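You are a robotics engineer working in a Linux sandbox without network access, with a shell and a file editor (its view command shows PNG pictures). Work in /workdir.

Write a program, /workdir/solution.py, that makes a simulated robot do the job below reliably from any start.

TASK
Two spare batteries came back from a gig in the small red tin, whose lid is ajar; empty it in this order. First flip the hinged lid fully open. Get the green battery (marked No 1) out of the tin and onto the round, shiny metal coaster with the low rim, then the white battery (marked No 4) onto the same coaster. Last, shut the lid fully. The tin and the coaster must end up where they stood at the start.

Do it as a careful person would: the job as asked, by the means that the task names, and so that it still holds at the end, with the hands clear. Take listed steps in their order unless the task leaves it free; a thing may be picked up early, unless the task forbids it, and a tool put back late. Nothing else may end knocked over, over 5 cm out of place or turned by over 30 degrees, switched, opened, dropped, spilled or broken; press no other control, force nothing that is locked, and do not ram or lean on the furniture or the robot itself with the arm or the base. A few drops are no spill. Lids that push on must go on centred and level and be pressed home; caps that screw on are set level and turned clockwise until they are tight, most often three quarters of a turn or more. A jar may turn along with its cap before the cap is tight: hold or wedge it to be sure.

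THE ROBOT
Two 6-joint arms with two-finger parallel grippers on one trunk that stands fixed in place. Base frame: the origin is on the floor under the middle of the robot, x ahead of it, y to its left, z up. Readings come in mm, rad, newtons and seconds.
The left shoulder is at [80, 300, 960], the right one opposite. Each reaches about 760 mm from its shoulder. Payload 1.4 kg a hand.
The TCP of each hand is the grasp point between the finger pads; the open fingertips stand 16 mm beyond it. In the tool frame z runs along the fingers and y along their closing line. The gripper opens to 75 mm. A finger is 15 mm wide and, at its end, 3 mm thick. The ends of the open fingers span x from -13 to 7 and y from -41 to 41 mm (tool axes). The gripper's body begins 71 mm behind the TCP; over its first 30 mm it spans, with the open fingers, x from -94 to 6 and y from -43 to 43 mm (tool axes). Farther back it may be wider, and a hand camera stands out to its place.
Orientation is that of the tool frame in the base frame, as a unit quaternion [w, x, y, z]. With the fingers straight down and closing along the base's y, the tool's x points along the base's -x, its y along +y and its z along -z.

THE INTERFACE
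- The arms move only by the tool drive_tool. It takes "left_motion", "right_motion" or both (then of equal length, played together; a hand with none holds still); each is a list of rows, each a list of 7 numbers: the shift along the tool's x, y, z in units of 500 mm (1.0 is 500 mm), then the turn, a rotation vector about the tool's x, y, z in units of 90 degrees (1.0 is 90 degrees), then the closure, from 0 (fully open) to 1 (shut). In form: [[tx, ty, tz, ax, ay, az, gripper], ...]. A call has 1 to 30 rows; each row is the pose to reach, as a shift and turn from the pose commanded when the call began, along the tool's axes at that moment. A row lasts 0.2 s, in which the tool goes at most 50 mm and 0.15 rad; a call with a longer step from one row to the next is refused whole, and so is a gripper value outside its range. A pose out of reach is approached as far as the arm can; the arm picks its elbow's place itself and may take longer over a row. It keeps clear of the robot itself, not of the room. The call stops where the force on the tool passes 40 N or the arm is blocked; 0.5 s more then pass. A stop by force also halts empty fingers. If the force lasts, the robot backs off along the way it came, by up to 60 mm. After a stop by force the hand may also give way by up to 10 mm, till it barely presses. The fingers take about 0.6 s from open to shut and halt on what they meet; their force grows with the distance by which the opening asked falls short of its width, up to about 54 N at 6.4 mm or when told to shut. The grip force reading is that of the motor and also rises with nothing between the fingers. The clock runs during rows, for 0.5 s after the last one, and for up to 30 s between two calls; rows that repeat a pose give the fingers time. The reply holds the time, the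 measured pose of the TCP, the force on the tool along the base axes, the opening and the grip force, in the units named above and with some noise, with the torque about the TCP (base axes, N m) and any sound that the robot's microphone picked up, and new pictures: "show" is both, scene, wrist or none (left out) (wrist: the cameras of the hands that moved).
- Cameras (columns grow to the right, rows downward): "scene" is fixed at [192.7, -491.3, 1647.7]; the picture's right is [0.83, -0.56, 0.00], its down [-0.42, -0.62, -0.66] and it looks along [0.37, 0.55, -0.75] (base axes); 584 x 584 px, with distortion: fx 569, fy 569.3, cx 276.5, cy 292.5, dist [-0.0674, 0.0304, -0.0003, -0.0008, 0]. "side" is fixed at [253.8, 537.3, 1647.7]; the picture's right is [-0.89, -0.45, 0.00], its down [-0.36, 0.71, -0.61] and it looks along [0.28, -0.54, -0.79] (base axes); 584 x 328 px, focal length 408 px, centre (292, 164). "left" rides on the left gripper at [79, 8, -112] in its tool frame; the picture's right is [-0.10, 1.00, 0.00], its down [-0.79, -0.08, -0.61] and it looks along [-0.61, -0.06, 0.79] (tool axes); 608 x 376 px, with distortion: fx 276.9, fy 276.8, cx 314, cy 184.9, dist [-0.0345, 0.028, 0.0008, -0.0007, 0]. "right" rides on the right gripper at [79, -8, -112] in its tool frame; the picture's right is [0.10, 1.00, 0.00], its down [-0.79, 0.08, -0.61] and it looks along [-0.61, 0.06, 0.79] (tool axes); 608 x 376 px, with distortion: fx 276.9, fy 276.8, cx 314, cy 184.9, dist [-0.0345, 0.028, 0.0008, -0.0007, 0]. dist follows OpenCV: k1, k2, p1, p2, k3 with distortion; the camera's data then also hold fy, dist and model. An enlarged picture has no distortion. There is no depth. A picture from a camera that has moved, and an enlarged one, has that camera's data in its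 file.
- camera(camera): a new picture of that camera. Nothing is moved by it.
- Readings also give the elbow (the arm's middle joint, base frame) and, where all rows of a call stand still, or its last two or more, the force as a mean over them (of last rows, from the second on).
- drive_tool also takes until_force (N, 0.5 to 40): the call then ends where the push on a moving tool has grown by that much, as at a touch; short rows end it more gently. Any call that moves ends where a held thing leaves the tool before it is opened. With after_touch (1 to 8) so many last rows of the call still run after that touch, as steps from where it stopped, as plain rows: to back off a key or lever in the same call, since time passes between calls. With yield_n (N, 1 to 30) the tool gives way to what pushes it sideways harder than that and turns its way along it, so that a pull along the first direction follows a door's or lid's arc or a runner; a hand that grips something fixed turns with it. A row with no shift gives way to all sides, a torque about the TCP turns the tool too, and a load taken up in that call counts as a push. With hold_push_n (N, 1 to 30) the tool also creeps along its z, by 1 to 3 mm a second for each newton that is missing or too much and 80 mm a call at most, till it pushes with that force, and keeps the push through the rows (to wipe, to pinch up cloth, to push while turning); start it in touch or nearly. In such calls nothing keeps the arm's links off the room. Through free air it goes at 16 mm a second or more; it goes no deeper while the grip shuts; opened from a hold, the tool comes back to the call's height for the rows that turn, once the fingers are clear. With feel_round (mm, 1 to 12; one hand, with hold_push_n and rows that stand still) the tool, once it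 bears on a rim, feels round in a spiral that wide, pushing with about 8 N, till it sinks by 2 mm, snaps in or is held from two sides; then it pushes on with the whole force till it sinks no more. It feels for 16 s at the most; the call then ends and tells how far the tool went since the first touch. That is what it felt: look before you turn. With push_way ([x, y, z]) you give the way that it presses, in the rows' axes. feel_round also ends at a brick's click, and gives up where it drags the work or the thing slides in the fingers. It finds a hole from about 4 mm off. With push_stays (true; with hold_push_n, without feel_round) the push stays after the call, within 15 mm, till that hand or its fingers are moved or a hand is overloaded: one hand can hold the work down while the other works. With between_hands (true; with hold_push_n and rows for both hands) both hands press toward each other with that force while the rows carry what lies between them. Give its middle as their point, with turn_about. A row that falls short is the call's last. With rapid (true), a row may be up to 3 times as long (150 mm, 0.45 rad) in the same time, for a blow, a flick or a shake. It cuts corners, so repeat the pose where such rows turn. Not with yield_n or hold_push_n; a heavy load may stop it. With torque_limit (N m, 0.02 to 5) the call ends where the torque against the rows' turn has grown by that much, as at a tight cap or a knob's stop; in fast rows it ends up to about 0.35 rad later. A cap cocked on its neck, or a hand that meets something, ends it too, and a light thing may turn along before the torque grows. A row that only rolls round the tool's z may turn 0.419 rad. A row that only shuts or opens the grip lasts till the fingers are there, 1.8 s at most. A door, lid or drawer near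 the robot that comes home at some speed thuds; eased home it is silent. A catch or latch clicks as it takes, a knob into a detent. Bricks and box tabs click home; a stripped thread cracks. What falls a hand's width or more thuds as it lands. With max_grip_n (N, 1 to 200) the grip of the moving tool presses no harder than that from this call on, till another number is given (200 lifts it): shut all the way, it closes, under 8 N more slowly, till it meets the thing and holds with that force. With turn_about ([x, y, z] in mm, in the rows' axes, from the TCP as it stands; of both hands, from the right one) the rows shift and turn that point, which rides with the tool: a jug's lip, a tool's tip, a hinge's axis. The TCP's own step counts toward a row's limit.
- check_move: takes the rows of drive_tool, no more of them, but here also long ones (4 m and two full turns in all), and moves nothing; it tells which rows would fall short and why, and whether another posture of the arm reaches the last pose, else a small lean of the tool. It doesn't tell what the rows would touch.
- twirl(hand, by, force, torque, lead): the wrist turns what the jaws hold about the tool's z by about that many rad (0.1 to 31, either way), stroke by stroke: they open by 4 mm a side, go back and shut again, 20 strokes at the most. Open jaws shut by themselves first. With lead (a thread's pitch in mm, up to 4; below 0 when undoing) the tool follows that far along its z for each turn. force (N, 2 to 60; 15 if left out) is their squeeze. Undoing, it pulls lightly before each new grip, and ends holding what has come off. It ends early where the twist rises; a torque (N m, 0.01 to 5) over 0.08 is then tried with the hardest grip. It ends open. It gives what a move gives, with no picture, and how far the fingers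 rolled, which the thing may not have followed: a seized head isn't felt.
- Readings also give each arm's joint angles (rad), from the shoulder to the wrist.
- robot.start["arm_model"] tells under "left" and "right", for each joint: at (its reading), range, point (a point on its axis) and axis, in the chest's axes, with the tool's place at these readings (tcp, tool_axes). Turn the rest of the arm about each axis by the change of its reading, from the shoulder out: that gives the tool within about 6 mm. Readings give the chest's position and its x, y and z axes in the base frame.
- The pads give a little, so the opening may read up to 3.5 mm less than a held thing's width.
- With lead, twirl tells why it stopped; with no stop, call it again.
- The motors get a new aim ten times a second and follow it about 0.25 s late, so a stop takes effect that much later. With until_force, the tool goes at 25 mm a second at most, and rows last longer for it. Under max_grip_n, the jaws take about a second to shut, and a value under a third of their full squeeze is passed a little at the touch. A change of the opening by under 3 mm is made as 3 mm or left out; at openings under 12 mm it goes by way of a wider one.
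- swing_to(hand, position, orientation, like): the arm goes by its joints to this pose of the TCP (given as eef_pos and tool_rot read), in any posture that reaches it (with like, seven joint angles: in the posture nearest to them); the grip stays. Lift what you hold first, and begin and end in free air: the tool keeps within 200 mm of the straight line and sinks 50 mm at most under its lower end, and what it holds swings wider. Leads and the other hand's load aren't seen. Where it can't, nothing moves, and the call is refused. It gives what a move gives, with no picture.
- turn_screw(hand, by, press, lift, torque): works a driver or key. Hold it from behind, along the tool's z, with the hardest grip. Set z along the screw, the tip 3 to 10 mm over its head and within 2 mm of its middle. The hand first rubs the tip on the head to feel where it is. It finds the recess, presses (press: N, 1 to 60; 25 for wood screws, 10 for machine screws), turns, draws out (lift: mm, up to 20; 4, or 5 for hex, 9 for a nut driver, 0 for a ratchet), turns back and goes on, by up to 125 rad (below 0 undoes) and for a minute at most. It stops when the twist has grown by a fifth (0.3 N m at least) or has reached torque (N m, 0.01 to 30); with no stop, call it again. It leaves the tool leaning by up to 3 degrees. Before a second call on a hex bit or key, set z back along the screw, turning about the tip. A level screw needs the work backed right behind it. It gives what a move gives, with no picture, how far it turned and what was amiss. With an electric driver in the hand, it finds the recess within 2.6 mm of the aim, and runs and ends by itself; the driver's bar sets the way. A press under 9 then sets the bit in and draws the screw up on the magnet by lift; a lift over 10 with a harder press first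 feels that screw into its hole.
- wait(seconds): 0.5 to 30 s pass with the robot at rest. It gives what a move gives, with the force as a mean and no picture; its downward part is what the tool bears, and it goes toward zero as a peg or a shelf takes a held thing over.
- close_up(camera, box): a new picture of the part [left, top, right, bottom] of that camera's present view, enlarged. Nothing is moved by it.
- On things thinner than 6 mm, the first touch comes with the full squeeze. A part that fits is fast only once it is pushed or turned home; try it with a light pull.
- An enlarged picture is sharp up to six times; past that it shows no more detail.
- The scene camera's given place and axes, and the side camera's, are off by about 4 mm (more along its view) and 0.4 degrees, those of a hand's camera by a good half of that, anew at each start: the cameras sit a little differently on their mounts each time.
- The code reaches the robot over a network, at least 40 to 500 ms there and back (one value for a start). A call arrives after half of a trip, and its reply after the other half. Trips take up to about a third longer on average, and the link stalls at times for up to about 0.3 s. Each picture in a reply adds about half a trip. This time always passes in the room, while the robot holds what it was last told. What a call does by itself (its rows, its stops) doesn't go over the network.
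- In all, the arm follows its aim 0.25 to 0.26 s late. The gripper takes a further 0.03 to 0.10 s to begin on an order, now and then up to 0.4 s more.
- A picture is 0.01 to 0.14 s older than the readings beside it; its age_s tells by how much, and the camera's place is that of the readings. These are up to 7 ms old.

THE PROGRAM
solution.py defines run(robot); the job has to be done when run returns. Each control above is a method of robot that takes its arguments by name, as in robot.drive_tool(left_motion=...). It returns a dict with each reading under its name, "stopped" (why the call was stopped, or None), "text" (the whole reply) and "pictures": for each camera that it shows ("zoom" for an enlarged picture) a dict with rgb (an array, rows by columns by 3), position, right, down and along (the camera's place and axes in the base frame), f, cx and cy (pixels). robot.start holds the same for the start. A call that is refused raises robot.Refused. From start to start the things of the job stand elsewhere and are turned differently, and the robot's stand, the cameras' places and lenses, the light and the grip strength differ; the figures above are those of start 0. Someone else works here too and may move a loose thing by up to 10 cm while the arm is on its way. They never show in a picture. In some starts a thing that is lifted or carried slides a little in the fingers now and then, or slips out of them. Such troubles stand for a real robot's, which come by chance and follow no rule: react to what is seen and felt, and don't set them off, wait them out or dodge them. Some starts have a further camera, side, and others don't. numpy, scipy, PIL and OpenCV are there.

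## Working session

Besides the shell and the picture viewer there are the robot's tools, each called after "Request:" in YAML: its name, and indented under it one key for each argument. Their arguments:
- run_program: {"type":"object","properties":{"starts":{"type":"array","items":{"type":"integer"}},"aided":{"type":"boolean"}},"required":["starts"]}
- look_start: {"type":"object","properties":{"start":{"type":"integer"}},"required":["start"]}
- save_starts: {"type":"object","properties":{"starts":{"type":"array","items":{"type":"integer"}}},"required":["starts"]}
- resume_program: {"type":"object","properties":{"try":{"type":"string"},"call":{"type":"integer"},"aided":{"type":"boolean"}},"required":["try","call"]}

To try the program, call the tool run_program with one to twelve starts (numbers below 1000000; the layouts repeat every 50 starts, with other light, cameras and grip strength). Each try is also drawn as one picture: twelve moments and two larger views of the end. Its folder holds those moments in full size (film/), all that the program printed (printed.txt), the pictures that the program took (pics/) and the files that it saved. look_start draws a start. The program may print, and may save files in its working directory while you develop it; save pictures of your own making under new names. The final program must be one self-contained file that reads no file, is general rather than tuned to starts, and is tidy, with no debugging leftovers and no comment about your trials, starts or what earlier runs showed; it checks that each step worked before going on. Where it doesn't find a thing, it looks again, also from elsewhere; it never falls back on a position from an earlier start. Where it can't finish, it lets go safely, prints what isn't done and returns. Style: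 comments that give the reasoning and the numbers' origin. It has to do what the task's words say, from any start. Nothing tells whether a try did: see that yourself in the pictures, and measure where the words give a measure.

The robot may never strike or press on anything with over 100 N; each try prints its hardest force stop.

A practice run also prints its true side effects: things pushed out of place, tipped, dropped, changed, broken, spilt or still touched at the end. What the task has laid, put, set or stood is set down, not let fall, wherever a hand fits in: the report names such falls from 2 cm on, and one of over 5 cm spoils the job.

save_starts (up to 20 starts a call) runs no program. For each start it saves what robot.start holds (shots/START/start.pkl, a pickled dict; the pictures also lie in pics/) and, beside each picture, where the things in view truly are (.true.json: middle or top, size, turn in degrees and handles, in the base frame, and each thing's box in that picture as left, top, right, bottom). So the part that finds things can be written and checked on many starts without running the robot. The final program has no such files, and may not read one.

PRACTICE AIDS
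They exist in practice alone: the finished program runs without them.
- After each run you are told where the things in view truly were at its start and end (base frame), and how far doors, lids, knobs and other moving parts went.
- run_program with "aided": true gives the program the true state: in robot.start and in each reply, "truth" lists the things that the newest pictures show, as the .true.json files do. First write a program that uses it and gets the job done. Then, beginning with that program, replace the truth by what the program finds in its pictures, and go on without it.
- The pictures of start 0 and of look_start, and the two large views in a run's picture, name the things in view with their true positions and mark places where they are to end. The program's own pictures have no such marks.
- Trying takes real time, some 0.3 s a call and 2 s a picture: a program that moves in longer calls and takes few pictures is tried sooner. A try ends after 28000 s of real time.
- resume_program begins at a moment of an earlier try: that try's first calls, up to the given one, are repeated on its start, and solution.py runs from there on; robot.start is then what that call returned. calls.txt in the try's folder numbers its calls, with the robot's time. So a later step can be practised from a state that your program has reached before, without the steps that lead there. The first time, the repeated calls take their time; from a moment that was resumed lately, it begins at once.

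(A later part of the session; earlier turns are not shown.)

Request:
run_program:
  starts: [801,802,812,835,846,848,852,885]
  aided: true

```text
start 801: the program ran to its end; ended at 487 s after 237 calls; force stops 0; side effects: none; picture: runs/078_start801/film.png
truly, at the start (base frame, mm): pick tin lid middle [621.0, 101.0, 971.0], turned to 29.6 degrees (shut 0.0, open 115.0); rechargeable battery middle [608.0, 110.0, 942.0], turned -90.0 degrees; metal coaster middle [777.0, -55.0, 937.0], turned -169.0 degrees; rechargeable battery middle [633.0, 90.0, 942.0], turned -90.0 degrees; clear key middle [620.0, 369.0, 946.0], slid to -0.0 (shut 0.0, open 2.0); keypad full stop key middle [620.0, 388.0, 946.0], slid to -0.0 (shut 0.0, open 2.0); keypad zero key middle [620.0, 416.0, 946.0], slid to -0.0 (shut 0.0, open 2.0); keypad enter key middle [640.0, 369.0, 947.0], slid to -0.0 (shut 0.0, open 2.0); keypad three key middle [640.0, 388.0, 947.0], slid to -0.0 (shut 0.0, open 2.0); keypad two key middle [640.0, 406.0, 947.0], slid to -0.0 (shut 0.0, open 2.0); right arrow key middle [620.0, 449.0, 946.0], slid to -0.0 (shut 0.0, open 2.0); keypad one key middle [640.0, 425.0, 947.0], slid to -0.0 (shut 0.0, open 2.0); keypad equals key middle [661.0, 369.0, 948.0], slid to -0.0 (shut 0.0, open 2.0); down arrow key middle [620.0, 468.0, 946.0], slid to -0.0 (shut 0.0, open 2.0); keypad six key middle [661.0, 388.0, 948.0], slid to -0.0 (shut 0.0, open 2.0); mouse pad middle [685.0, -301.0, 934.0], turned -90.0 degrees
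truly, at the end (base frame, mm): pick tin lid middle [617.0, 97.0, 954.0], turned to -0.0 degrees (shut 0.0, open 115.0); rechargeable battery middle [773.0, -69.0, 948.0], turned -44.0 degrees; metal coaster middle [778.0, -55.0, 937.0], turned -169.0 degrees; rechargeable battery middle [756.0, -49.0, 948.0], turned -39.0 degrees; clear key middle [620.0, 369.0, 946.0], slid to -0.0 (shut 0.0, open 2.0); keypad full stop key middle [620.0, 388.0, 946.0], slid to -0.0 (shut 0.0, open 2.0); keypad zero key middle [620.0, 416.0, 946.0], slid to -0.0 (shut 0.0, open 2.0); keypad enter key middle [640.0, 369.0, 947.0], slid to -0.0 (shut 0.0, open 2.0); keypad three key middle [640.0, 388.0, 947.0], slid to -0.0 (shut 0.0, open 2.0); keypad two key middle [640.0, 406.0, 947.0], slid to -0.0 (shut 0.0, open 2.0); right arrow key middle [620.0, 449.0, 946.0], slid to -0.0 (shut 0.0, open 2.0); keypad equals key middle [661.0, 369.0, 948.0], slid to -0.0 (shut 0.0, open 2.0); keypad one key middle [640.0, 425.0, 947.0], slid to -0.0 (shut 0.0, open 2.0); keypad six key middle [661.0, 388.0, 948.0], slid to -0.0 (shut 0.0, open 2.0); down arrow key middle [620.0, 468.0, 946.0], slid to -0.0 (shut 0.0, open 2.0); keypad five key middle [661.0, 406.0, 948.0], slid to -0.0 (shut 0.0, open 2.0)
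truly, parts that move: pick tin lid turns from 0 (shut) to 115 (open) degrees: 29.6 at the start, -0 to 113.7 on the way, -0 at the end; clear key slides from 0 (shut) to 2 (open) mm: -0 at the start, -0 to -0 on the way, -0 at the end; keypad full stop key slides from 0 (shut) to 2 (open) mm: -0 at the start, -0 to -0 on the way, -0 at the end; keypad zero key slides from 0 (shut) to 2 (open) mm: -0 at the start, -0 to -0 on the way, -0 at the end; keypad enter key slides from 0 (shut) to 2 (open) mm: -0 at the start, -0 to -0 on the way, -0 at the end; keypad three key slides from 0 (shut) to 2 (open) mm: -0 at the start, -0 to -0 on the way, -0 at the end; keypad two key slides from 0 (shut) to 2 (open) mm: -0 at the start, -0 to -0 on the way, -0 at the end; right arrow key slides from 0 (shut) to 2 (open) mm: -0 at the start, -0 to -0 on the way, -0 at the end

start 802: the program ran to its end; ended at 702 s after 306 calls; force stops 0; side effects: none; picture: runs/078_start802/film.png
truly, at the start (base frame, mm): pick tin lid middle [621.0, 101.0, 971.0], turned to 29.6 degrees (shut 0.0, open 115.0); rechargeable battery middle [608.0, 110.0, 942.0], turned -90.0 degrees; metal coaster middle [760.0, -3.0, 937.0], turned 48.0 degrees; rechargeable battery middle [633.0, 89.0, 942.0], turned -90.0 degrees; clear key middle [620.0, 369.0, 946.0], slid to -0.0 (shut 0.0, open 2.0); keypad full stop key middle [620.0, 388.0, 946.0], slid to -0.0 (shut 0.0, open 2.0); keypad zero key middle [620.0, 416.0, 946.0], slid to -0.0 (shut 0.0, open 2.0); keypad enter key middle [640.0, 369.0, 947.0], slid to -0.0 (shut 0.0, open 2.0); keypad three key middle [640.0, 388.0, 947.0], slid to -0.0 (shut 0.0, open 2.0); keypad two key middle [640.0, 406.0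, 947.0], slid to -0.0 (shut 0.0, open 2.0); right arrow key middle [620.0, 449.0, 946.0], slid to -0.0 (shut 0.0, open 2.0); keypad equals key middle [661.0, 369.0, 948.0], slid to -0.0 (shut 0.0, open 2.0); keypad one key middle [640.0, 425.0, 947.0], slid to -0.0 (shut 0.0, open 2.0); keypad six key middle [661.0, 388.0, 948.0], slid to -0.0 (shut 0.0, open 2.0); down arrow key middle [620.0, 468.0, 946.0], slid to -0.0 (shut 0.0, open 2.0); keypad five key middle [661.0, 406.0, 948.0], slid to -0.0 (shut 0.0, open 2.0)
truly, at the end (base frame, mm): pick tin lid middle [617.0, 97.0, 954.0], turned to -0.0 degrees (shut 0.0, open 115.0); rechargeable battery middle [746.0, -1.0, 948.0], turned 107.0 degrees; metal coaster middle [762.0, -2.0, 937.0], turned 48.0 degrees; rechargeable battery middle [741.0, -30.0, 948.0], turned -90.0 degrees; mouse pad middle [685.0, -301.0, 934.0], turned -90.0 degrees; clear key middle [620.0, 369.0, 946.0], slid to -0.0 (shut 0.0, open 2.0); keypad full stop key middle [620.0, 388.0, 946.0], slid to -0.0 (shut 0.0, open 2.0); keypad enter key middle [640.0, 369.0, 947.0], slid to -0.0 (shut 0.0, open 2.0); keypad zero key middle [620.0, 416.0, 946.0], slid to -0.0 (shut 0.0, open 2.0); mouse middle [750.0, -423.0, 958.0], turned -90.0 degrees; keypad three key middle [640.0, 388.0, 947.0], slid to -0.0 (shut 0.0, open 2.0); keypad two key middle [640.0, 406.0, 947.0], slid to -0.0 (shut 0.0, open 2.0); keypad equals key middle [661.0, 369.0, 948.0], slid to -0.0 (shut 0.0, open 2.0); right arrow key middle [620.0, 449.0, 946.0], slid to -0.0 (shut 0.0, open 2.0); keypad one key middle [640.0, 425.0, 947.0], slid to -0.0 (shut 0.0, open 2.0); left mouse key middle [786.0, -418.0, 967.0], slid to -0.0 (shut 0.0, open 1.0)
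truly, parts that move: pick tin lid turns from 0 (shut) to 115 (open) degrees: 29.6 at the start, -0 to 115 on the way, -0 at the end; clear key slides from 0 (shut) to 2 (open) mm: -0 at the start, -0 to -0 on the way, -0 at the end; keypad full stop key slides from 0 (shut) to 2 (open) mm: -0 at the start, -0 to -0 on the way, -0 at the end; keypad zero key slides from 0 (shut) to 2 (open) mm: -0 at the start, -0 to -0 on the way, -0 at the end; keypad enter key slides from 0 (shut) to 2 (open) mm: -0 at the start, -0 to -0 on the way, -0 at the end; keypad three key slides from 0 (shut) to 2 (open) mm: -0 at the start, -0 to -0 on the way, -0 at the end; keypad two key slides from 0 (shut) to 2 (open) mm: -0 at the start, -0 to -0 on the way, -0 at the end; right arrow key slides from 0 (shut) to 2 (open) mm: -0 at the start, -0 to -0 on the way, -0 at the end
Trying again: the fingers closed to 0 mm instead of on the green battery
Trying again: the left arm stopped in row 13 (left hand): the held thing left the tool; the commanded pose is now the measured one
Trying again: the right arm stopped in row 20 (right hand): the arm was blocked; the commanded pose is now the measured one

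start 812: the program ran to its end; ended at 449 s after 221 calls; force stops 0; side effects: none; picture: runs/078_start812/film.png
truly, at the start (base frame, mm): pick tin lid middle [621.0, 101.0, 971.0], turned to 29.6 degrees (shut 0.0, open 115.0); rechargeable battery middle [608.0, 110.0, 942.0], turned -90.0 degrees; metal coaster middle [752.0, -3.0, 937.0], turned 90.0 degrees; clear key middle [620.0, 369.0, 946.0], slid to -0.0 (shut 0.0, open 2.0); keypad full stop key middle [620.0, 388.0, 946.0], slid to -0.0 (shut 0.0, open 2.0); keypad zero key middle [620.0, 416.0, 946.0], slid to -0.0 (shut 0.0, open 2.0); keypad enter key middle [640.0, 369.0, 947.0], slid to -0.0 (shut 0.0, open 2.0); keypad three key middle [640.0, 388.0, 947.0], slid to -0.0 (shut 0.0, open 2.0); keypad two key middle [640.0, 406.0, 947.0], slid to -0.0 (shut 0.0, open 2.0); right arrow key middle [620.0, 449.0, 946.0], slid to -0.0 (shut 0.0, open 2.0); keypad equals key middle [661.0, 369.0, 948.0], slid to -0.0 (shut 0.0, open 2.0); keypad one key middle [640.0, 425.0, 947.0], slid to -0.0 (shut 0.0, open 2.0); keypad six key middle [661.0, 388.0, 948.0], slid to -0.0 (shut 0.0, open 2.0); keypad five key middle [661.0, 406.0, 948.0], slid to -0.0 (shut 0.0, open 2.0); mouse pad middle [685.0, -301.0, 934.0], turned -90.0 degrees; keypad four key middle [661.0, 425.0, 948.0], slid to -0.0 (shut 0.0, open 2.0)
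truly, at the end (base frame, mm): pick tin lid middle [618.0, 97.0, 954.0], turned to -0.0 degrees (shut 0.0, open 115.0); rechargeable battery middle [740.0, -19.0, 948.0], turned -36.0 degrees; metal coaster middle [753.0, -3.0, 937.0], turned 90.0 degrees; rechargeable battery middle [738.0, 14.0, 948.0], turned -67.0 degrees; clear key middle [620.0, 369.0, 946.0], slid to -0.0 (shut 0.0, open 2.0); keypad full stop key middle [620.0, 388.0, 946.0], slid to -0.0 (shut 0.0, open 2.0); keypad enter key middle [640.0, 369.0, 947.0], slid to -0.0 (shut 0.0, open 2.0); keypad zero key middle [620.0, 416.0, 946.0], slid to -0.0 (shut 0.0, open 2.0); keypad three key middle [640.0, 388.0, 947.0], slid to -0.0 (shut 0.0, open 2.0); keypad two key middle [640.0, 406.0, 947.0], slid to -0.0 (shut 0.0, open 2.0); keypad equals key middle [661.0, 369.0, 948.0], slid to -0.0 (shut 0.0, open 2.0); right arrow key middle [620.0, 449.0, 946.0], slid to -0.0 (shut 0.0, open 2.0); keypad one key middle [640.0, 425.0, 947.0], slid to -0.0 (shut 0.0, open 2.0); keypad six key middle [661.0, 388.0, 948.0], slid to -0.0 (shut 0.0, open 2.0); down arrow key middle [620.0, 468.0, 946.0], slid to -0.0 (shut 0.0, open 2.0); keypad five key middle [661.0, 406.0, 948.0], slid to -0.0 (shut 0.0, open 2.0)
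truly, parts that move: pick tin lid turns from 0 (shut) to 115 (open) degrees: 29.6 at the start, -0 to 114.2 on the way, -0 at the end; clear key slides from 0 (shut) to 2 (open) mm: -0 at the start, -0 to -0 on the way, -0 at the end; keypad full stop key slides from 0 (shut) to 2 (open) mm: -0 at the start, -0 to -0 on the way, -0 at the end; keypad zero key slides from 0 (shut) to 2 (open) mm: -0 at the start, -0 to -0 on the way, -0 at the end; keypad enter key slides from 0 (shut) to 2 (open) mm: -0 at the start, -0 to -0 on the way, -0 at the end; keypad three key slides from 0 (shut) to 2 (open) mm: -0 at the start, -0 to -0 on the way, -0 at the end; keypad two key slides from 0 (shut) to 2 (open) mm: -0 at the start, -0 to -0 on the way, -0 at the end; right arrow key slides from 0 (shut) to 2 (open) mm: -0 at the start, -0 to -0 on the way, -0 at the end

start 835: the program ran to its end; ended at 443 s after 228 calls; force stops 0; side effects: none; picture: runs/078_start835/film.png
truly, at the start (base frame, mm): pick tin lid middle [621.0, 101.0, 971.0], turned to 29.6 degrees (shut 0.0, open 115.0); rechargeable battery middle [608.0, 110.0, 942.0], turned -90.0 degrees; metal coaster middle [764.0, -7.0, 937.0], turned 118.0 degrees; rechargeable battery middle [633.0, 90.0, 942.0], turned -90.0 degrees; desk up key middle [482.0, -546.0, 887.0], slid to -0.0 (shut 0.0, open 2.0); desk down key middle [482.0, -572.0, 887.0], slid to -0.0 (shut 0.0, open 2.0); mouse pad middle [685.0, -301.0, 934.0], turned -90.0 degrees; pick tin middle [620.0, 100.0, 943.0], turned -40.0 degrees; desk mat middle [682.0, 113.0, 931.0], turned -90.0 degrees; mouse middle [750.0, -423.0, 958.0], turned -90.0 degrees; keyboard middle [670.0, 570.0, 941.0],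 turned -90.0 degrees; left mouse key middle [786.0, -418.0, 967.0], slid to -0.0 (shut 0.0, open 1.0); scroll wheel middle [786.0, -430.0, 965.0], turned to -0.0 degrees (shut 0.0, open 360.0); space key middle [620.0, 648.0, 946.0], slid to -0.0 (shut 0.0, open 2.0); right mouse key middle [786.0, -442.0, 964.0], slid to -0.0 (shut 0.0, open 1.0)
truly, at the end (base frame, mm): pick tin lid middle [618.0, 97.0, 954.0], turned to -0.0 degrees (shut 0.0, open 115.0); rechargeable battery middle [757.0, -20.0, 948.0], turned -34.0 degrees; metal coaster middle [764.0, -7.0, 937.0], turned 118.0 degrees; rechargeable battery middle [742.0, -12.0, 948.0], turned -34.0 degrees; clear key middle [620.0, 369.0, 946.0], slid to -0.0 (shut 0.0, open 2.0); keypad full stop key middle [620.0, 388.0, 946.0], slid to -0.0 (shut 0.0, open 2.0); keypad enter key middle [640.0, 369.0, 947.0], slid to -0.0 (shut 0.0, open 2.0); keypad zero key middle [620.0, 416.0, 946.0], slid to -0.0 (shut 0.0, open 2.0); keypad three key middle [640.0, 388.0, 947.0], slid to -0.0 (shut 0.0, open 2.0); keypad equals key middle [661.0, 369.0, 948.0], slid to -0.0 (shut 0.0, open 2.0); right arrow key middle [620.0, 449.0, 946.0], slid to -0.0 (shut 0.0, open 2.0); keypad six key middle [661.0, 388.0, 948.0], slid to -0.0 (shut 0.0, open 2.0); down arrow key middle [620.0, 468.0, 946.0], slid to -0.0 (shut 0.0, open 2.0); mouse pad middle [685.0, -301.0, 934.0], turned -90.0 degrees; keypad plus key middle [682.0, 369.0, 950.0], slid to -0.0 (shut 0.0, open 2.0); left arrow key middle [620.0, 486.0, 946.0], slid to -0.0 (shut 0.0, open 2.0)
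truly, parts that move: pick tin lid turns from 0 (shut) to 115 (open) degrees: 29.6 at the start, -0 to 114.4 on the way, -0 at the end; desk up key slides from 0 (shut) to 2 (open) mm: -0 at the start, -0 to -0 on the way, -0 at the end; desk down key slides from 0 (shut) to 2 (open) mm: -0 at the start, -0 to -0 on the way, -0 at the end; left mouse key slides from 0 (shut) to 1 (open) mm: -0 at the start, -0 to -0 on the way, -0 at the end; scroll wheel turns from 0 (shut) to 360 (open) degrees: -0 at the start, -0 to -0 on the way, -0 at the end; space key slides from 0 (shut) to 2 (open) mm: -0 at the start, -0 to -0 on the way, -0 at the end; right mouse key slides from 0 (shut) to 1 (open) mm: -0 at the start, -0 to -0 on the way, -0 at the end; clear key slides from 0 (shut) to 2 (open) mm: -0 at the start, -0 to -0 on the way, -0 at the end
Trying again: the coaster was not seen where it was expected

start 846: the program ran to its end; ended at 440 s after 223 calls; force stops 0; side effects: none; picture: runs/078_start846/film.png
truly, at the start (base frame, mm): pick tin lid middle [621.0, 101.0, 971.0], turned to 29.6 degrees (shut 0.0, open 115.0); rechargeable battery middle [608.0, 110.0, 942.0], turned -90.0 degrees; metal coaster middle [760.0, -11.0, 937.0], turned -67.0 degrees; rechargeable battery middle [633.0, 90.0, 942.0], turned -90.0 degrees; clear key middle [620.0, 369.0, 946.0], slid to -0.0 (shut 0.0, open 2.0); keypad full stop key middle [620.0, 388.0, 946.0], slid to -0.0 (shut 0.0, open 2.0); keypad zero key middle [620.0, 416.0, 946.0], slid to -0.0 (shut 0.0, open 2.0); keypad enter key middle [640.0, 369.0, 947.0], slid to -0.0 (shut 0.0, open 2.0); keypad three key middle [640.0, 388.0, 947.0], slid to -0.0 (shut 0.0,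 open 2.0); keypad two key middle [640.0, 406.0, 947.0], slid to -0.0 (shut 0.0, open 2.0); right arrow key middle [620.0, 449.0, 946.0], slid to -0.0 (shut 0.0, open 2.0); keypad one key middle [640.0, 425.0, 947.0], slid to -0.0 (shut 0.0, open 2.0); keypad equals key middle [661.0, 369.0, 948.0], slid to -0.0 (shut 0.0, open 2.0); down arrow key middle [620.0, 468.0, 946.0], slid to -0.0 (shut 0.0, open 2.0); keypad six key middle [661.0, 388.0, 948.0], slid to -0.0 (shut 0.0, open 2.0); mouse pad middle [685.0, -301.0, 934.0], turned -90.0 degrees
truly, at the end (base frame, mm): pick tin lid middle [617.0, 97.0, 954.0], turned to -0.0 degrees (shut 0.0, open 115.0); rechargeable battery middle [750.0, -23.0, 948.0], turned -35.0 degrees; metal coaster middle [760.0, -11.0, 937.0], turned -67.0 degrees; rechargeable battery middle [734.0, 0.0, 948.0], turned -34.0 degrees; clear key middle [620.0, 369.0, 946.0], slid to -0.0 (shut 0.0, open 2.0); keypad full stop key middle [620.0, 388.0, 946.0], slid to -0.0 (shut 0.0, open 2.0); keypad enter key middle [640.0, 369.0, 947.0], slid to -0.0 (shut 0.0, open 2.0); keypad zero key middle [620.0, 416.0, 946.0], slid to -0.0 (shut 0.0, open 2.0); keypad three key middle [640.0, 388.0, 947.0], slid to -0.0 (shut 0.0, open 2.0); keypad two key middle [640.0, 406.0, 947.0], slid to -0.0 (shut 0.0, open 2.0); keypad equals key middle [661.0, 369.0, 948.0], slid to -0.0 (shut 0.0, open 2.0); right arrow key middle [620.0, 449.0, 946.0], slid to -0.0 (shut 0.0, open 2.0); keypad one key middle [640.0, 425.0, 947.0], slid to -0.0 (shut 0.0, open 2.0); keypad six key middle [661.0, 388.0, 948.0], slid to -0.0 (shut 0.0, open 2.0); down arrow key middle [620.0, 468.0, 946.0], slid to -0.0 (shut 0.0, open 2.0); keypad five key middle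 [661.0, 406.0, 948.0], slid to -0.0 (shut 0.0, open 2.0)
truly, parts that move: pick tin lid turns from 0 (shut) to 115 (open) degrees: 29.6 at the start, -0 to 114.6 on the way, -0 at the end; clear key slides from 0 (shut) to 2 (open) mm: -0 at the start, -0 to -0 on the way, -0 at the end; keypad full stop key slides from 0 (shut) to 2 (open) mm: -0 at the start, -0 to -0 on the way, -0 at the end; keypad zero key slides from 0 (shut) to 2 (open) mm: -0 at the start, -0 to -0 on the way, -0 at the end; keypad enter key slides from 0 (shut) to 2 (open) mm: -0 at the start, -0 to -0 on the way, -0 at the end; keypad three key slides from 0 (shut) to 2 (open) mm: -0 at the start, -0 to -0 on the way, -0 at the end; keypad two key slides from 0 (shut) to 2 (open) mm: -0 at the start, -0 to -0 on the way, -0 at the end; right arrow key slides from 0 (shut) to 2 (open) mm: -0 at the start, -0 to -0 on the way, -0 at the end

start 848: the program ran to its end; ended at 500 s after 230 calls; force stops 0; side effects: none; picture: runs/078_start848/film.png
truly, at the start (base frame, mm): pick tin lid middle [621.0, 101.0, 971.0], turned to 29.6 degrees (shut 0.0, open 115.0); rechargeable battery middle [608.0, 110.0, 942.0], turned -90.0 degrees; metal coaster middle [767.0, 9.0, 937.0], turned -101.0 degrees; rechargeable battery middle [633.0, 90.0, 942.0], turned -90.0 degrees; clear key middle [620.0, 369.0, 946.0], slid to -0.0 (shut 0.0, open 2.0); keypad full stop key middle [620.0, 388.0, 946.0], slid to -0.0 (shut 0.0, open 2.0); keypad zero key middle [620.0, 416.0, 946.0], slid to -0.0 (shut 0.0, open 2.0); keypad enter key middle [640.0, 369.0, 947.0], slid to -0.0 (shut 0.0, open 2.0); keypad three key middle [640.0, 388.0, 947.0], slid to -0.0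 (shut 0.0, open 2.0); keypad two key middle [640.0, 406.0, 947.0], slid to -0.0 (shut 0.0, open 2.0); right arrow key middle [620.0, 449.0, 946.0], slid to -0.0 (shut 0.0, open 2.0); keypad equals key middle [661.0, 369.0, 948.0], slid to -0.0 (shut 0.0, open 2.0); keypad one key middle [640.0, 425.0, 947.0], slid to -0.0 (shut 0.0, open 2.0); keypad six key middle [661.0, 388.0, 948.0], slid to -0.0 (shut 0.0, open 2.0); down arrow key middle [620.0, 468.0, 946.0], slid to -0.0 (shut 0.0, open 2.0); mouse pad middle [685.0, -301.0, 934.0], turned -90.0 degrees
truly, at the end (base frame, mm): pick tin lid middle [617.0, 97.0, 954.0], turned to -0.0 degrees (shut 0.0, open 115.0); rechargeable battery middle [757.0, -4.0, 948.0], turned -34.0 degrees; metal coaster middle [767.0, 9.0, 937.0], turned -101.0 degrees; rechargeable battery middle [743.0, 18.0, 948.0], turned -36.0 degrees; clear key middle [620.0, 369.0, 946.0], slid to -0.0 (shut 0.0, open 2.0); keypad full stop key middle [620.0, 388.0, 946.0], slid to -0.0 (shut 0.0, open 2.0); keypad enter key middle [640.0, 369.0, 947.0], slid to -0.0 (shut 0.0, open 2.0); keypad zero key middle [620.0, 416.0, 946.0], slid to -0.0 (shut 0.0, open 2.0); keypad three key middle [640.0, 388.0, 947.0], slid to -0.0 (shut 0.0, open 2.0); keypad two key middle [640.0, 406.0, 947.0], slid to -0.0 (shut 0.0, open 2.0); keypad equals key middle [661.0, 369.0, 948.0], slid to -0.0 (shut 0.0, open 2.0); right arrow key middle [620.0, 449.0, 946.0], slid to -0.0 (shut 0.0, open 2.0); keypad one key middle [640.0, 425.0, 947.0], slid to -0.0 (shut 0.0, open 2.0); keypad six key middle [661.0, 388.0, 948.0], slid to -0.0 (shut 0.0, open 2.0); down arrow key middle [620.0, 468.0, 946.0], slid to -0.0 (shut 0.0, open 2.0); keypad five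 key middle [661.0, 406.0, 948.0], slid to -0.0 (shut 0.0, open 2.0)
truly, parts that move: pick tin lid turns from 0 (shut) to 115 (open) degrees: 29.6 at the start, -0 to 113.8 on the way, -0 at the end; clear key slides from 0 (shut) to 2 (open) mm: -0 at the start, -0 to -0 on the way, -0 at the end; keypad full stop key slides from 0 (shut) to 2 (open) mm: -0 at the start, -0 to -0 on the way, -0 at the end; keypad zero key slides from 0 (shut) to 2 (open) mm: -0 at the start, -0 to -0 on the way, -0 at the end; keypad enter key slides from 0 (shut) to 2 (open) mm: -0 at the start, -0 to -0 on the way, -0 at the end; keypad three key slides from 0 (shut) to 2 (open) mm: -0 at the start, -0 to -0 on the way, -0 at the end; keypad two key slides from 0 (shut) to 2 (open) mm: -0 at the start, -0 to -0 on the way, -0 at the end; right arrow key slides from 0 (shut) to 2 (open) mm: -0 at the start, -0 to -0 on the way, -0 at the end

start 852: the program ran to its end; ended at 585 s after 247 calls; force stops 0; side effects: none; picture: runs/078_start852/film.png
truly, at the start (base frame, mm): pick tin lid middle [621.0, 101.0, 971.0], turned to 29.5 degrees (shut 0.0, open 115.0); rechargeable battery middle [608.0, 110.0, 942.0], turned -90.0 degrees; metal coaster middle [760.0, -3.0, 937.0], turned 48.0 degrees; rechargeable battery middle [633.0, 89.0, 942.0], turned -90.0 degrees; clear key middle [620.0, 369.0, 946.0], slid to -0.0 (shut 0.0, open 2.0); keypad full stop key middle [620.0, 388.0, 946.0], slid to -0.0 (shut 0.0, open 2.0); keypad zero key middle [620.0, 416.0, 946.0], slid to -0.0 (shut 0.0, open 2.0); keypad enter key middle [640.0, 369.0, 947.0], slid to -0.0 (shut 0.0, open 2.0); keypad three key middle [640.0, 388.0, 947.0], slid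 to -0.0 (shut 0.0, open 2.0); keypad two key middle [640.0, 406.0, 947.0], slid to -0.0 (shut 0.0, open 2.0); right arrow key middle [620.0, 449.0, 946.0], slid to -0.0 (shut 0.0, open 2.0); keypad equals key middle [661.0, 369.0, 948.0], slid to -0.0 (shut 0.0, open 2.0); keypad one key middle [640.0, 425.0, 947.0], slid to -0.0 (shut 0.0, open 2.0); keypad six key middle [661.0, 388.0, 948.0], slid to -0.0 (shut 0.0, open 2.0); down arrow key middle [620.0, 468.0, 946.0], slid to -0.0 (shut 0.0, open 2.0); keypad five key middle [661.0, 406.0, 948.0], slid to -0.0 (shut 0.0, open 2.0)
truly, at the end (base frame, mm): pick tin lid middle [617.0, 97.0, 954.0], turned to -0.0 degrees (shut 0.0, open 115.0); rechargeable battery middle [755.0, -18.0, 948.0], turned -36.0 degrees; metal coaster middle [760.0, -3.0, 937.0], turned 48.0 degrees; rechargeable battery middle [744.0, 7.0, 948.0], turned -68.0 degrees; clear key middle [620.0, 369.0, 946.0], slid to -0.0 (shut 0.0, open 2.0); keypad full stop key middle [620.0, 388.0, 946.0], slid to -0.0 (shut 0.0, open 2.0); keypad enter key middle [640.0, 369.0, 947.0], slid to -0.0 (shut 0.0, open 2.0); keypad zero key middle [620.0, 416.0, 946.0], slid to -0.0 (shut 0.0, open 2.0); keypad three key middle [640.0, 388.0, 947.0], slid to -0.0 (shut 0.0, open 2.0); keypad two key middle [640.0, 406.0, 947.0], slid to -0.0 (shut 0.0, open 2.0); keypad equals key middle [661.0, 369.0, 948.0], slid to -0.0 (shut 0.0, open 2.0); right arrow key middle [620.0, 449.0, 946.0], slid to -0.0 (shut 0.0, open 2.0); keypad one key middle [640.0, 425.0, 947.0], slid to -0.0 (shut 0.0, open 2.0); keypad six key middle [661.0, 388.0, 948.0], slid to -0.0 (shut 0.0, open 2.0); keypad five key middle [661.0, 406.0, 948.0], slid to -0.0 (shut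 0.0, open 2.0); down arrow key middle [620.0, 468.0, 946.0], slid to -0.0 (shut 0.0, open 2.0)
truly, parts that move: pick tin lid turns from 0 (shut) to 115 (open) degrees: 29.5 at the start, -0 to 115 on the way, -0 at the end; clear key slides from 0 (shut) to 2 (open) mm: -0 at the start, -0 to -0 on the way, -0 at the end; keypad full stop key slides from 0 (shut) to 2 (open) mm: -0 at the start, -0 to -0 on the way, -0 at the end; keypad zero key slides from 0 (shut) to 2 (open) mm: -0 at the start, -0 to -0 on the way, -0 at the end; keypad enter key slides from 0 (shut) to 2 (open) mm: -0 at the start, -0 to -0 on the way, -0 at the end; keypad three key slides from 0 (shut) to 2 (open) mm: -0 at the start, -0 to -0 on the way, -0 at the end; keypad two key slides from 0 (shut) to 2 (open) mm: -0 at the start, -0 to -0 on the way, -0 at the end; right arrow key slides from 0 (shut) to 2 (open) mm: -0 at the start, -0 to -0 on the way, -0 at the end
Trying again: the fingers closed to 0 mm instead of on the white battery

start 885: the program ran to its end; ended at 710 s after 316 calls; force stops 0; side effects: none; picture: runs/078_start885/film.png
truly, at the start (base frame, mm): pick tin lid middle [621.0, 101.0, 971.0], turned to 29.5 degrees (shut 0.0, open 115.0); rechargeable battery middle [608.0, 110.0, 942.0], turned -90.0 degrees; metal coaster middle [764.0, -7.0, 937.0], turned 118.0 degrees; rechargeable battery middle [633.0, 89.0, 942.0], turned -90.0 degrees; clear key middle [620.0, 369.0, 946.0], slid to -0.0 (shut 0.0, open 2.0); keypad full stop key middle [620.0, 388.0, 946.0], slid to -0.0 (shut 0.0, open 2.0); keypad zero key middle [620.0, 416.0, 946.0], slid to -0.0 (shut 0.0, open 2.0); keypad enter key middle [640.0,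 369.0, 947.0], slid to -0.0 (shut 0.0, open 2.0); keypad three key middle [640.0, 388.0, 947.0], slid to -0.0 (shut 0.0, open 2.0); keypad two key middle [640.0, 406.0, 947.0], slid to -0.0 (shut 0.0, open 2.0); right arrow key middle [620.0, 449.0, 946.0], slid to -0.0 (shut 0.0, open 2.0); keypad equals key middle [661.0, 369.0, 948.0], slid to -0.0 (shut 0.0, open 2.0); keypad one key middle [640.0, 425.0, 947.0], slid to -0.0 (shut 0.0, open 2.0); keypad six key middle [661.0, 388.0, 948.0], slid to -0.0 (shut 0.0, open 2.0); down arrow key middle [620.0, 468.0, 946.0], slid to -0.0 (shut 0.0, open 2.0); mouse pad middle [685.0, -301.0, 934.0], turned -90.0 degrees
truly, at the end (base frame, mm): pick tin lid middle [617.0, 97.0, 954.0], turned to -0.0 degrees (shut 0.0, open 115.0); rechargeable battery middle [752.0, -21.0, 948.0], turned -82.0 degrees; metal coaster middle [766.0, -7.0, 937.0], turned 119.0 degrees; rechargeable battery middle [748.0, 8.0, 948.0], turned -66.0 degrees; clear key middle [620.0, 369.0, 946.0], slid to -0.0 (shut 0.0, open 2.0); keypad full stop key middle [620.0, 388.0, 946.0], slid to -0.0 (shut 0.0, open 2.0); keypad enter key middle [640.0, 369.0, 947.0], slid to -0.0 (shut 0.0, open 2.0); keypad zero key middle [620.0, 416.0, 946.0], slid to -0.0 (shut 0.0, open 2.0); keypad three key middle [640.0, 388.0, 947.0], slid to -0.0 (shut 0.0, open 2.0); keypad two key middle [640.0, 406.0, 947.0], slid to -0.0 (shut 0.0, open 2.0); keypad equals key middle [661.0, 369.0, 948.0], slid to -0.0 (shut 0.0, open 2.0); right arrow key middle [620.0, 449.0, 946.0], slid to -0.0 (shut 0.0, open 2.0); keypad one key middle [640.0, 425.0, 947.0], slid to -0.0 (shut 0.0, open 2.0); keypad six key middle [661.0, 388.0, 948.0], slid to -0.0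 (shut 0.0, open 2.0); down arrow key middle [620.0, 468.0, 946.0], slid to -0.0 (shut 0.0, open 2.0); keypad five key middle [661.0, 406.0, 948.0], slid to -0.0 (shut 0.0, open 2.0)
truly, parts that move: pick tin lid turns from 0 (shut) to 115 (open) degrees: 29.5 at the start, -0 to 115 on the way, -0 at the end; clear key slides from 0 (shut) to 2 (open) mm: -0 at the start, -0 to -0 on the way, -0 at the end; keypad full stop key slides from 0 (shut) to 2 (open) mm: -0 at the start, -0 to -0 on the way, -0 at the end; keypad zero key slides from 0 (shut) to 2 (open) mm: -0 at the start, -0 to -0 on the way, -0 at the end; keypad enter key slides from 0 (shut) to 2 (open) mm: -0 at the start, -0 to -0 on the way, -0 at the end; keypad three key slides from 0 (shut) to 2 (open) mm: -0 at the start, -0 to -0 on the way, -0 at the end; keypad two key slides from 0 (shut) to 2 (open) mm: -0 at the start, -0 to -0 on the way, -0 at the end; right arrow key slides from 0 (shut) to 2 (open) mm: -0 at the start, -0 to -0 on the way, -0 at the end
Trying again: the coaster was not seen where it was expected
Trying again: the coaster was not seen where it was expected
```

```bash
cd /workdir/runs; for s in 802 885; do echo == $s; grep "^LAY\|^PICK\|Trying\|TEXT\|NO PLAN\|ROLL down\|ROLL free\|SHOVE" 078_start$s/log.txt | cut -c1-150; done; for s in 801 812 835 846 848 852; do echo == $s;  grep "ROLL down\|ROLL free" 078_start$s/log.txt | cut -c6-90; done; grep -n -B12 -A6 "arm was blocked" 078_start802/log.txt | cut -c1-170 | head -50
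```

```text
== 802
PICK green cost 6.0 w 20.0 at [603.5 111.5 953.8]
LAY green cost 2.8 at [584.5  -1.2 942.6] yaw -15 twist 0 slope -0
PICK green cost 5.9 w 32.0 at [560.4   7.3 951.8]
Trying again: the fingers closed to 0 mm instead of on the green battery
PICK green cost 13.9 w 32.0 at [612.2 -65.9 951.6]
TEXT stopped in row 13 (left hand): the held thing left the tool; the commanded pose is now the measured one
Trying again: the left arm stopped in row 13 (left hand): the held thing left the tool; the commanded pose is now the measured one
PICK green cost 5.5 w 32.0 at [602.6 -56.9 951.6]
LAY green cost 15.7 at [728.   -6.6 951.4] yaw 17 twist -40 slope -0
ROLL down (-30,5,0|107) z 975.4 e 0.67 t 351.0
ROLL free (-30,5,0|107) z 974.8 t 357.1
PICK white cost 3.4 w 20.0 at [629.8  90.7 954.4]
LAY white cost 3.2 at [586.2   0.2 943.3] yaw 0 twist 0 slope -0
PICK white cost 3.5 w 32.0 at [561.9   6.4 952.2]
LAY white cost 26.9 at [735.3 -29.1 951.5] yaw -1 twist 50 slope -3
ROLL down (-25,-24,1|93) (-16,-0,0|107) z 953.8 e 0.42 t 542.1
ROLL free (-22,-25,0|91) (-14,1,0|108) z 953.9 t 559.7
NO PLAN
TEXT stops so far: 1 | stopped in row 20 (right hand): the arm was blocked; the commanded pose is now the measured one
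Trying again: the right arm stopped in row 20 (right hand): the arm was blocked; the commanded pose is now the measured one
TEXT right hand out of reach, approached as far as the arm can: row 2 (row 2: joint 4 at its end (1 is at the shoulder); short by 23.0 mm and 0.017 ra
TEXT stops so far: 1
TEXT stops so far: 1
TEXT stops so far: 1
TEXT stops so far: 1
TEXT stops so far: 1
TEXT stops so far: 1
TEXT stops so far: 1
TEXT stops so far: 1
TEXT stops so far: 1
TEXT stops so far: 1
TEXT stops so far: 1
TEXT stops so far: 1
TEXT stops so far: 1
TEXT stops so far: 1
TEXT stops so far: 1
TEXT stops so far: 1
TEXT heard: thud | stops so far: 1
TEXT stops so far: 1
TEXT stops so far: 1
TEXT stops so far: 1
TEXT stops so far: 1
TEXT stops so far: 1
NO PLAN
TEXT stops so far: 1
== 885
PICK green cost 7.5 w 20.0 at [602.6 110.5 950.9]
LAY green cost 3.2 at [593.4  -4.2 939.8] yaw -15 twist 0 slope -0
Trying again: the coaster was not seen where it was expected
PICK green cost 5.2 w 32.0 at [563.9   3.5 949.2]
LAY green cost 13.9 at [743.3 -31.9 948.9] yaw 54 twist -40 slope -0
ROLL down (-35,2,0|144) z 967.5 e 0.66 t 224.7
ROLL free (-35,2,0|144) z 968.4 t 231.3
Trying again: the coaster was not seen where it was expected
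NO PLAN
NO PLAN
PICK green cost 18.9 w 32.0 at [657.4  45.1 949.1]
LAY green cost 20.1 at [734.1 -14.7 949.4] yaw 16 twist -45 slope 0
ROLL down (-27,-0,0|106) z 957.0 e 0.59 t 425.7
ROLL free (-27,-9,0|103) z 959.6 t 432.8
PICK white cost 4.4 w 20.0 at [625.1  86.9 951.9]
LAY white cost 2.4 at [591.7  -6.3 940.8] yaw -30 twist 0 slope -0
PICK white cost 2.7 w 32.0 at [566.8   6.5 949.9]
LAY white cost 19.2 at [731.   -1.4 949.2] yaw 24 twist -45 slope -3
ROLL down (-22,22,1|113) (-19,-7,0|98) z 956.9 e 0.61 t 597.2
ROLL free (-21,21,0|115) (-19,-7,0|98) z 957.3 t 605.8
TEXT heard: thud
== 801
down (-28,1,0|140) z 951.0 e 0.51 t 202.7
free (-27,-5,0|136) z 952.4 t 207.8
down (-24,22,1|137) (-14,-5,0|136) z 950.7 e 0.56 t 384.3
free (-23,21,0|140) (-14,-5,0|136) z 950.3 t 389.3
== 812
down (-38,2,0|142) z 940.9 e 0.63 t 186.9
free (-38,2,0|144) z 940.8 t 196.4
down (-16,24,1|113) (-17,-9,0|144) z 957.9 e 0.59 t 360.6
free (-17,22,0|115) (-19,-9,0|144) z 958.4 t 366.1
== 835
down (-31,1,0|144) z 967.1 e 0.68 t 184.7
free (-31,2,0|144) z 968.5 t 188.9
down (-21,25,0|136) (-15,-0,0|146) z 967.9 e 0.50 t 345.1
free (-21,25,0|137) (-15,-0,0|146) z 966.5 t 349.9
== 846
down (-32,0,0|144) z 954.1 e 0.55 t 173.0
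free (-32,0,0|144) z 954.5 t 177.9
down (-18,27,0|143) (-16,1,0|145) z 953.5 e 0.76 t 340.3
free (-18,27,0|144) (-16,1,0|145) z 953.9 t 345.5
== 848
down (-35,1,1|142) z 955.4 e 0.69 t 203.3
free (-34,1,0|145) z 954.6 t 211.8
down (-22,25,1|133) (-16,1,0|146) z 956.3 e 0.67 t 390.9
free (-22,26,0|143) (-16,1,0|146) z 956.0 t 398.1
== 852
down (-31,2,0|145) z 956.2 e 0.49 t 209.2
free (-29,-4,0|148) z 958.3 t 215.7
down (-20,21,1|100) (-11,-11,0|144) z 976.1 e 0.59 t 470.4
free (-20,24,0|114) (-11,-11,0|144) z 975.1 t 477.5
256-ROLL move (-16,-29,1|89) (-16,1,0|107) z 952.2 e 0.42
257-    right to [706.9 -30.  982.6] miss [-1.5 -0.7 26.7] w 13.6 t 596.3 F [12.3, 3.6, 0.8]
258-    right to [ 650.   -30.7 1040.4] miss [-6.2 -1.3 27.8] w 74.5 t 600.3 F [12.8, 4.4, 3.9]
259-  [88] fit coaster right q 0.97 s 1.4 tin [616.6 102.2] yaw -39.7 lid 115.2 co [756.7   0. ] desk 936.0 0.1s
260-  [89] green 0.86 coaster [742.5   0.9 951. ] yaw 18 true [746.  -1. 948.] 0.3s
261-  [90] white 0.78 coaster [736.5 -28.5 951. ] yaw -2 true [741. -30. 948.] 0.6s
262-    right to [ 650.   -28.  1041.6] miss [-6.   0.  28.9] w 74.5 t 604.2 F [13.5, 4.4, 4.5]
263-  [91] fit coaster right q 0.96 s 0.3 tin [616.6 102.2] yaw -39.7 lid 115.2 co [756.6   0. ] desk 936.0 0.1s
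264-  [92] green 0.91 coaster [742.    0.9 951. ] yaw 18 true [746.  -1. 948.] 0.3s
265-  [93] white 0.89 coaster [736.8 -28.4 951. ] yaw -2 true [741. -30. 948.] 0.6s
266-NO PLAN
267-Done: lay the white battery on the coaster
268:TEXT stops so far: 1 | stopped in row 20 (right hand): the arm was blocked; the commanded pose is now the measured one
269-    right to [ 427.7 -299.7 1060. ] miss [-142.1  -11.3    0.1] w 74.5 t 613.3 F [3.1, 0.7, 1.4]
270:Trying again: the right arm stopped in row 20 (right hand): the arm was blocked; the commanded pose is now the measured one
271-TEXT right hand out of reach, approached as far as the arm can: row 2 (row 2: joint 4 at its end (1 is at the shoulder); short by 23.0 mm and 0.017 rad) | stops so fa
272-    right to [ 427.7 -299.7 1060. ] miss [-142.1  -11.3    0.1] w 74.5 t 615.5 F [3.0, 0.3, 2.4]
273-TEXT stops so far: 1
274-    left to [ 568.2  108.9 1062.5] miss [0.7 0.5 2.8] w 74.9 t 621.4 F [-5.6, 3.4, -2.9]
275-  [94] fit tin left q 0.99 s 1.3 tin [616.7 102.1] yaw -39.8 lid 115.5 co [756.6   0. ] desk 936.0 0.1s
276-TEXT stops so far: 1
```

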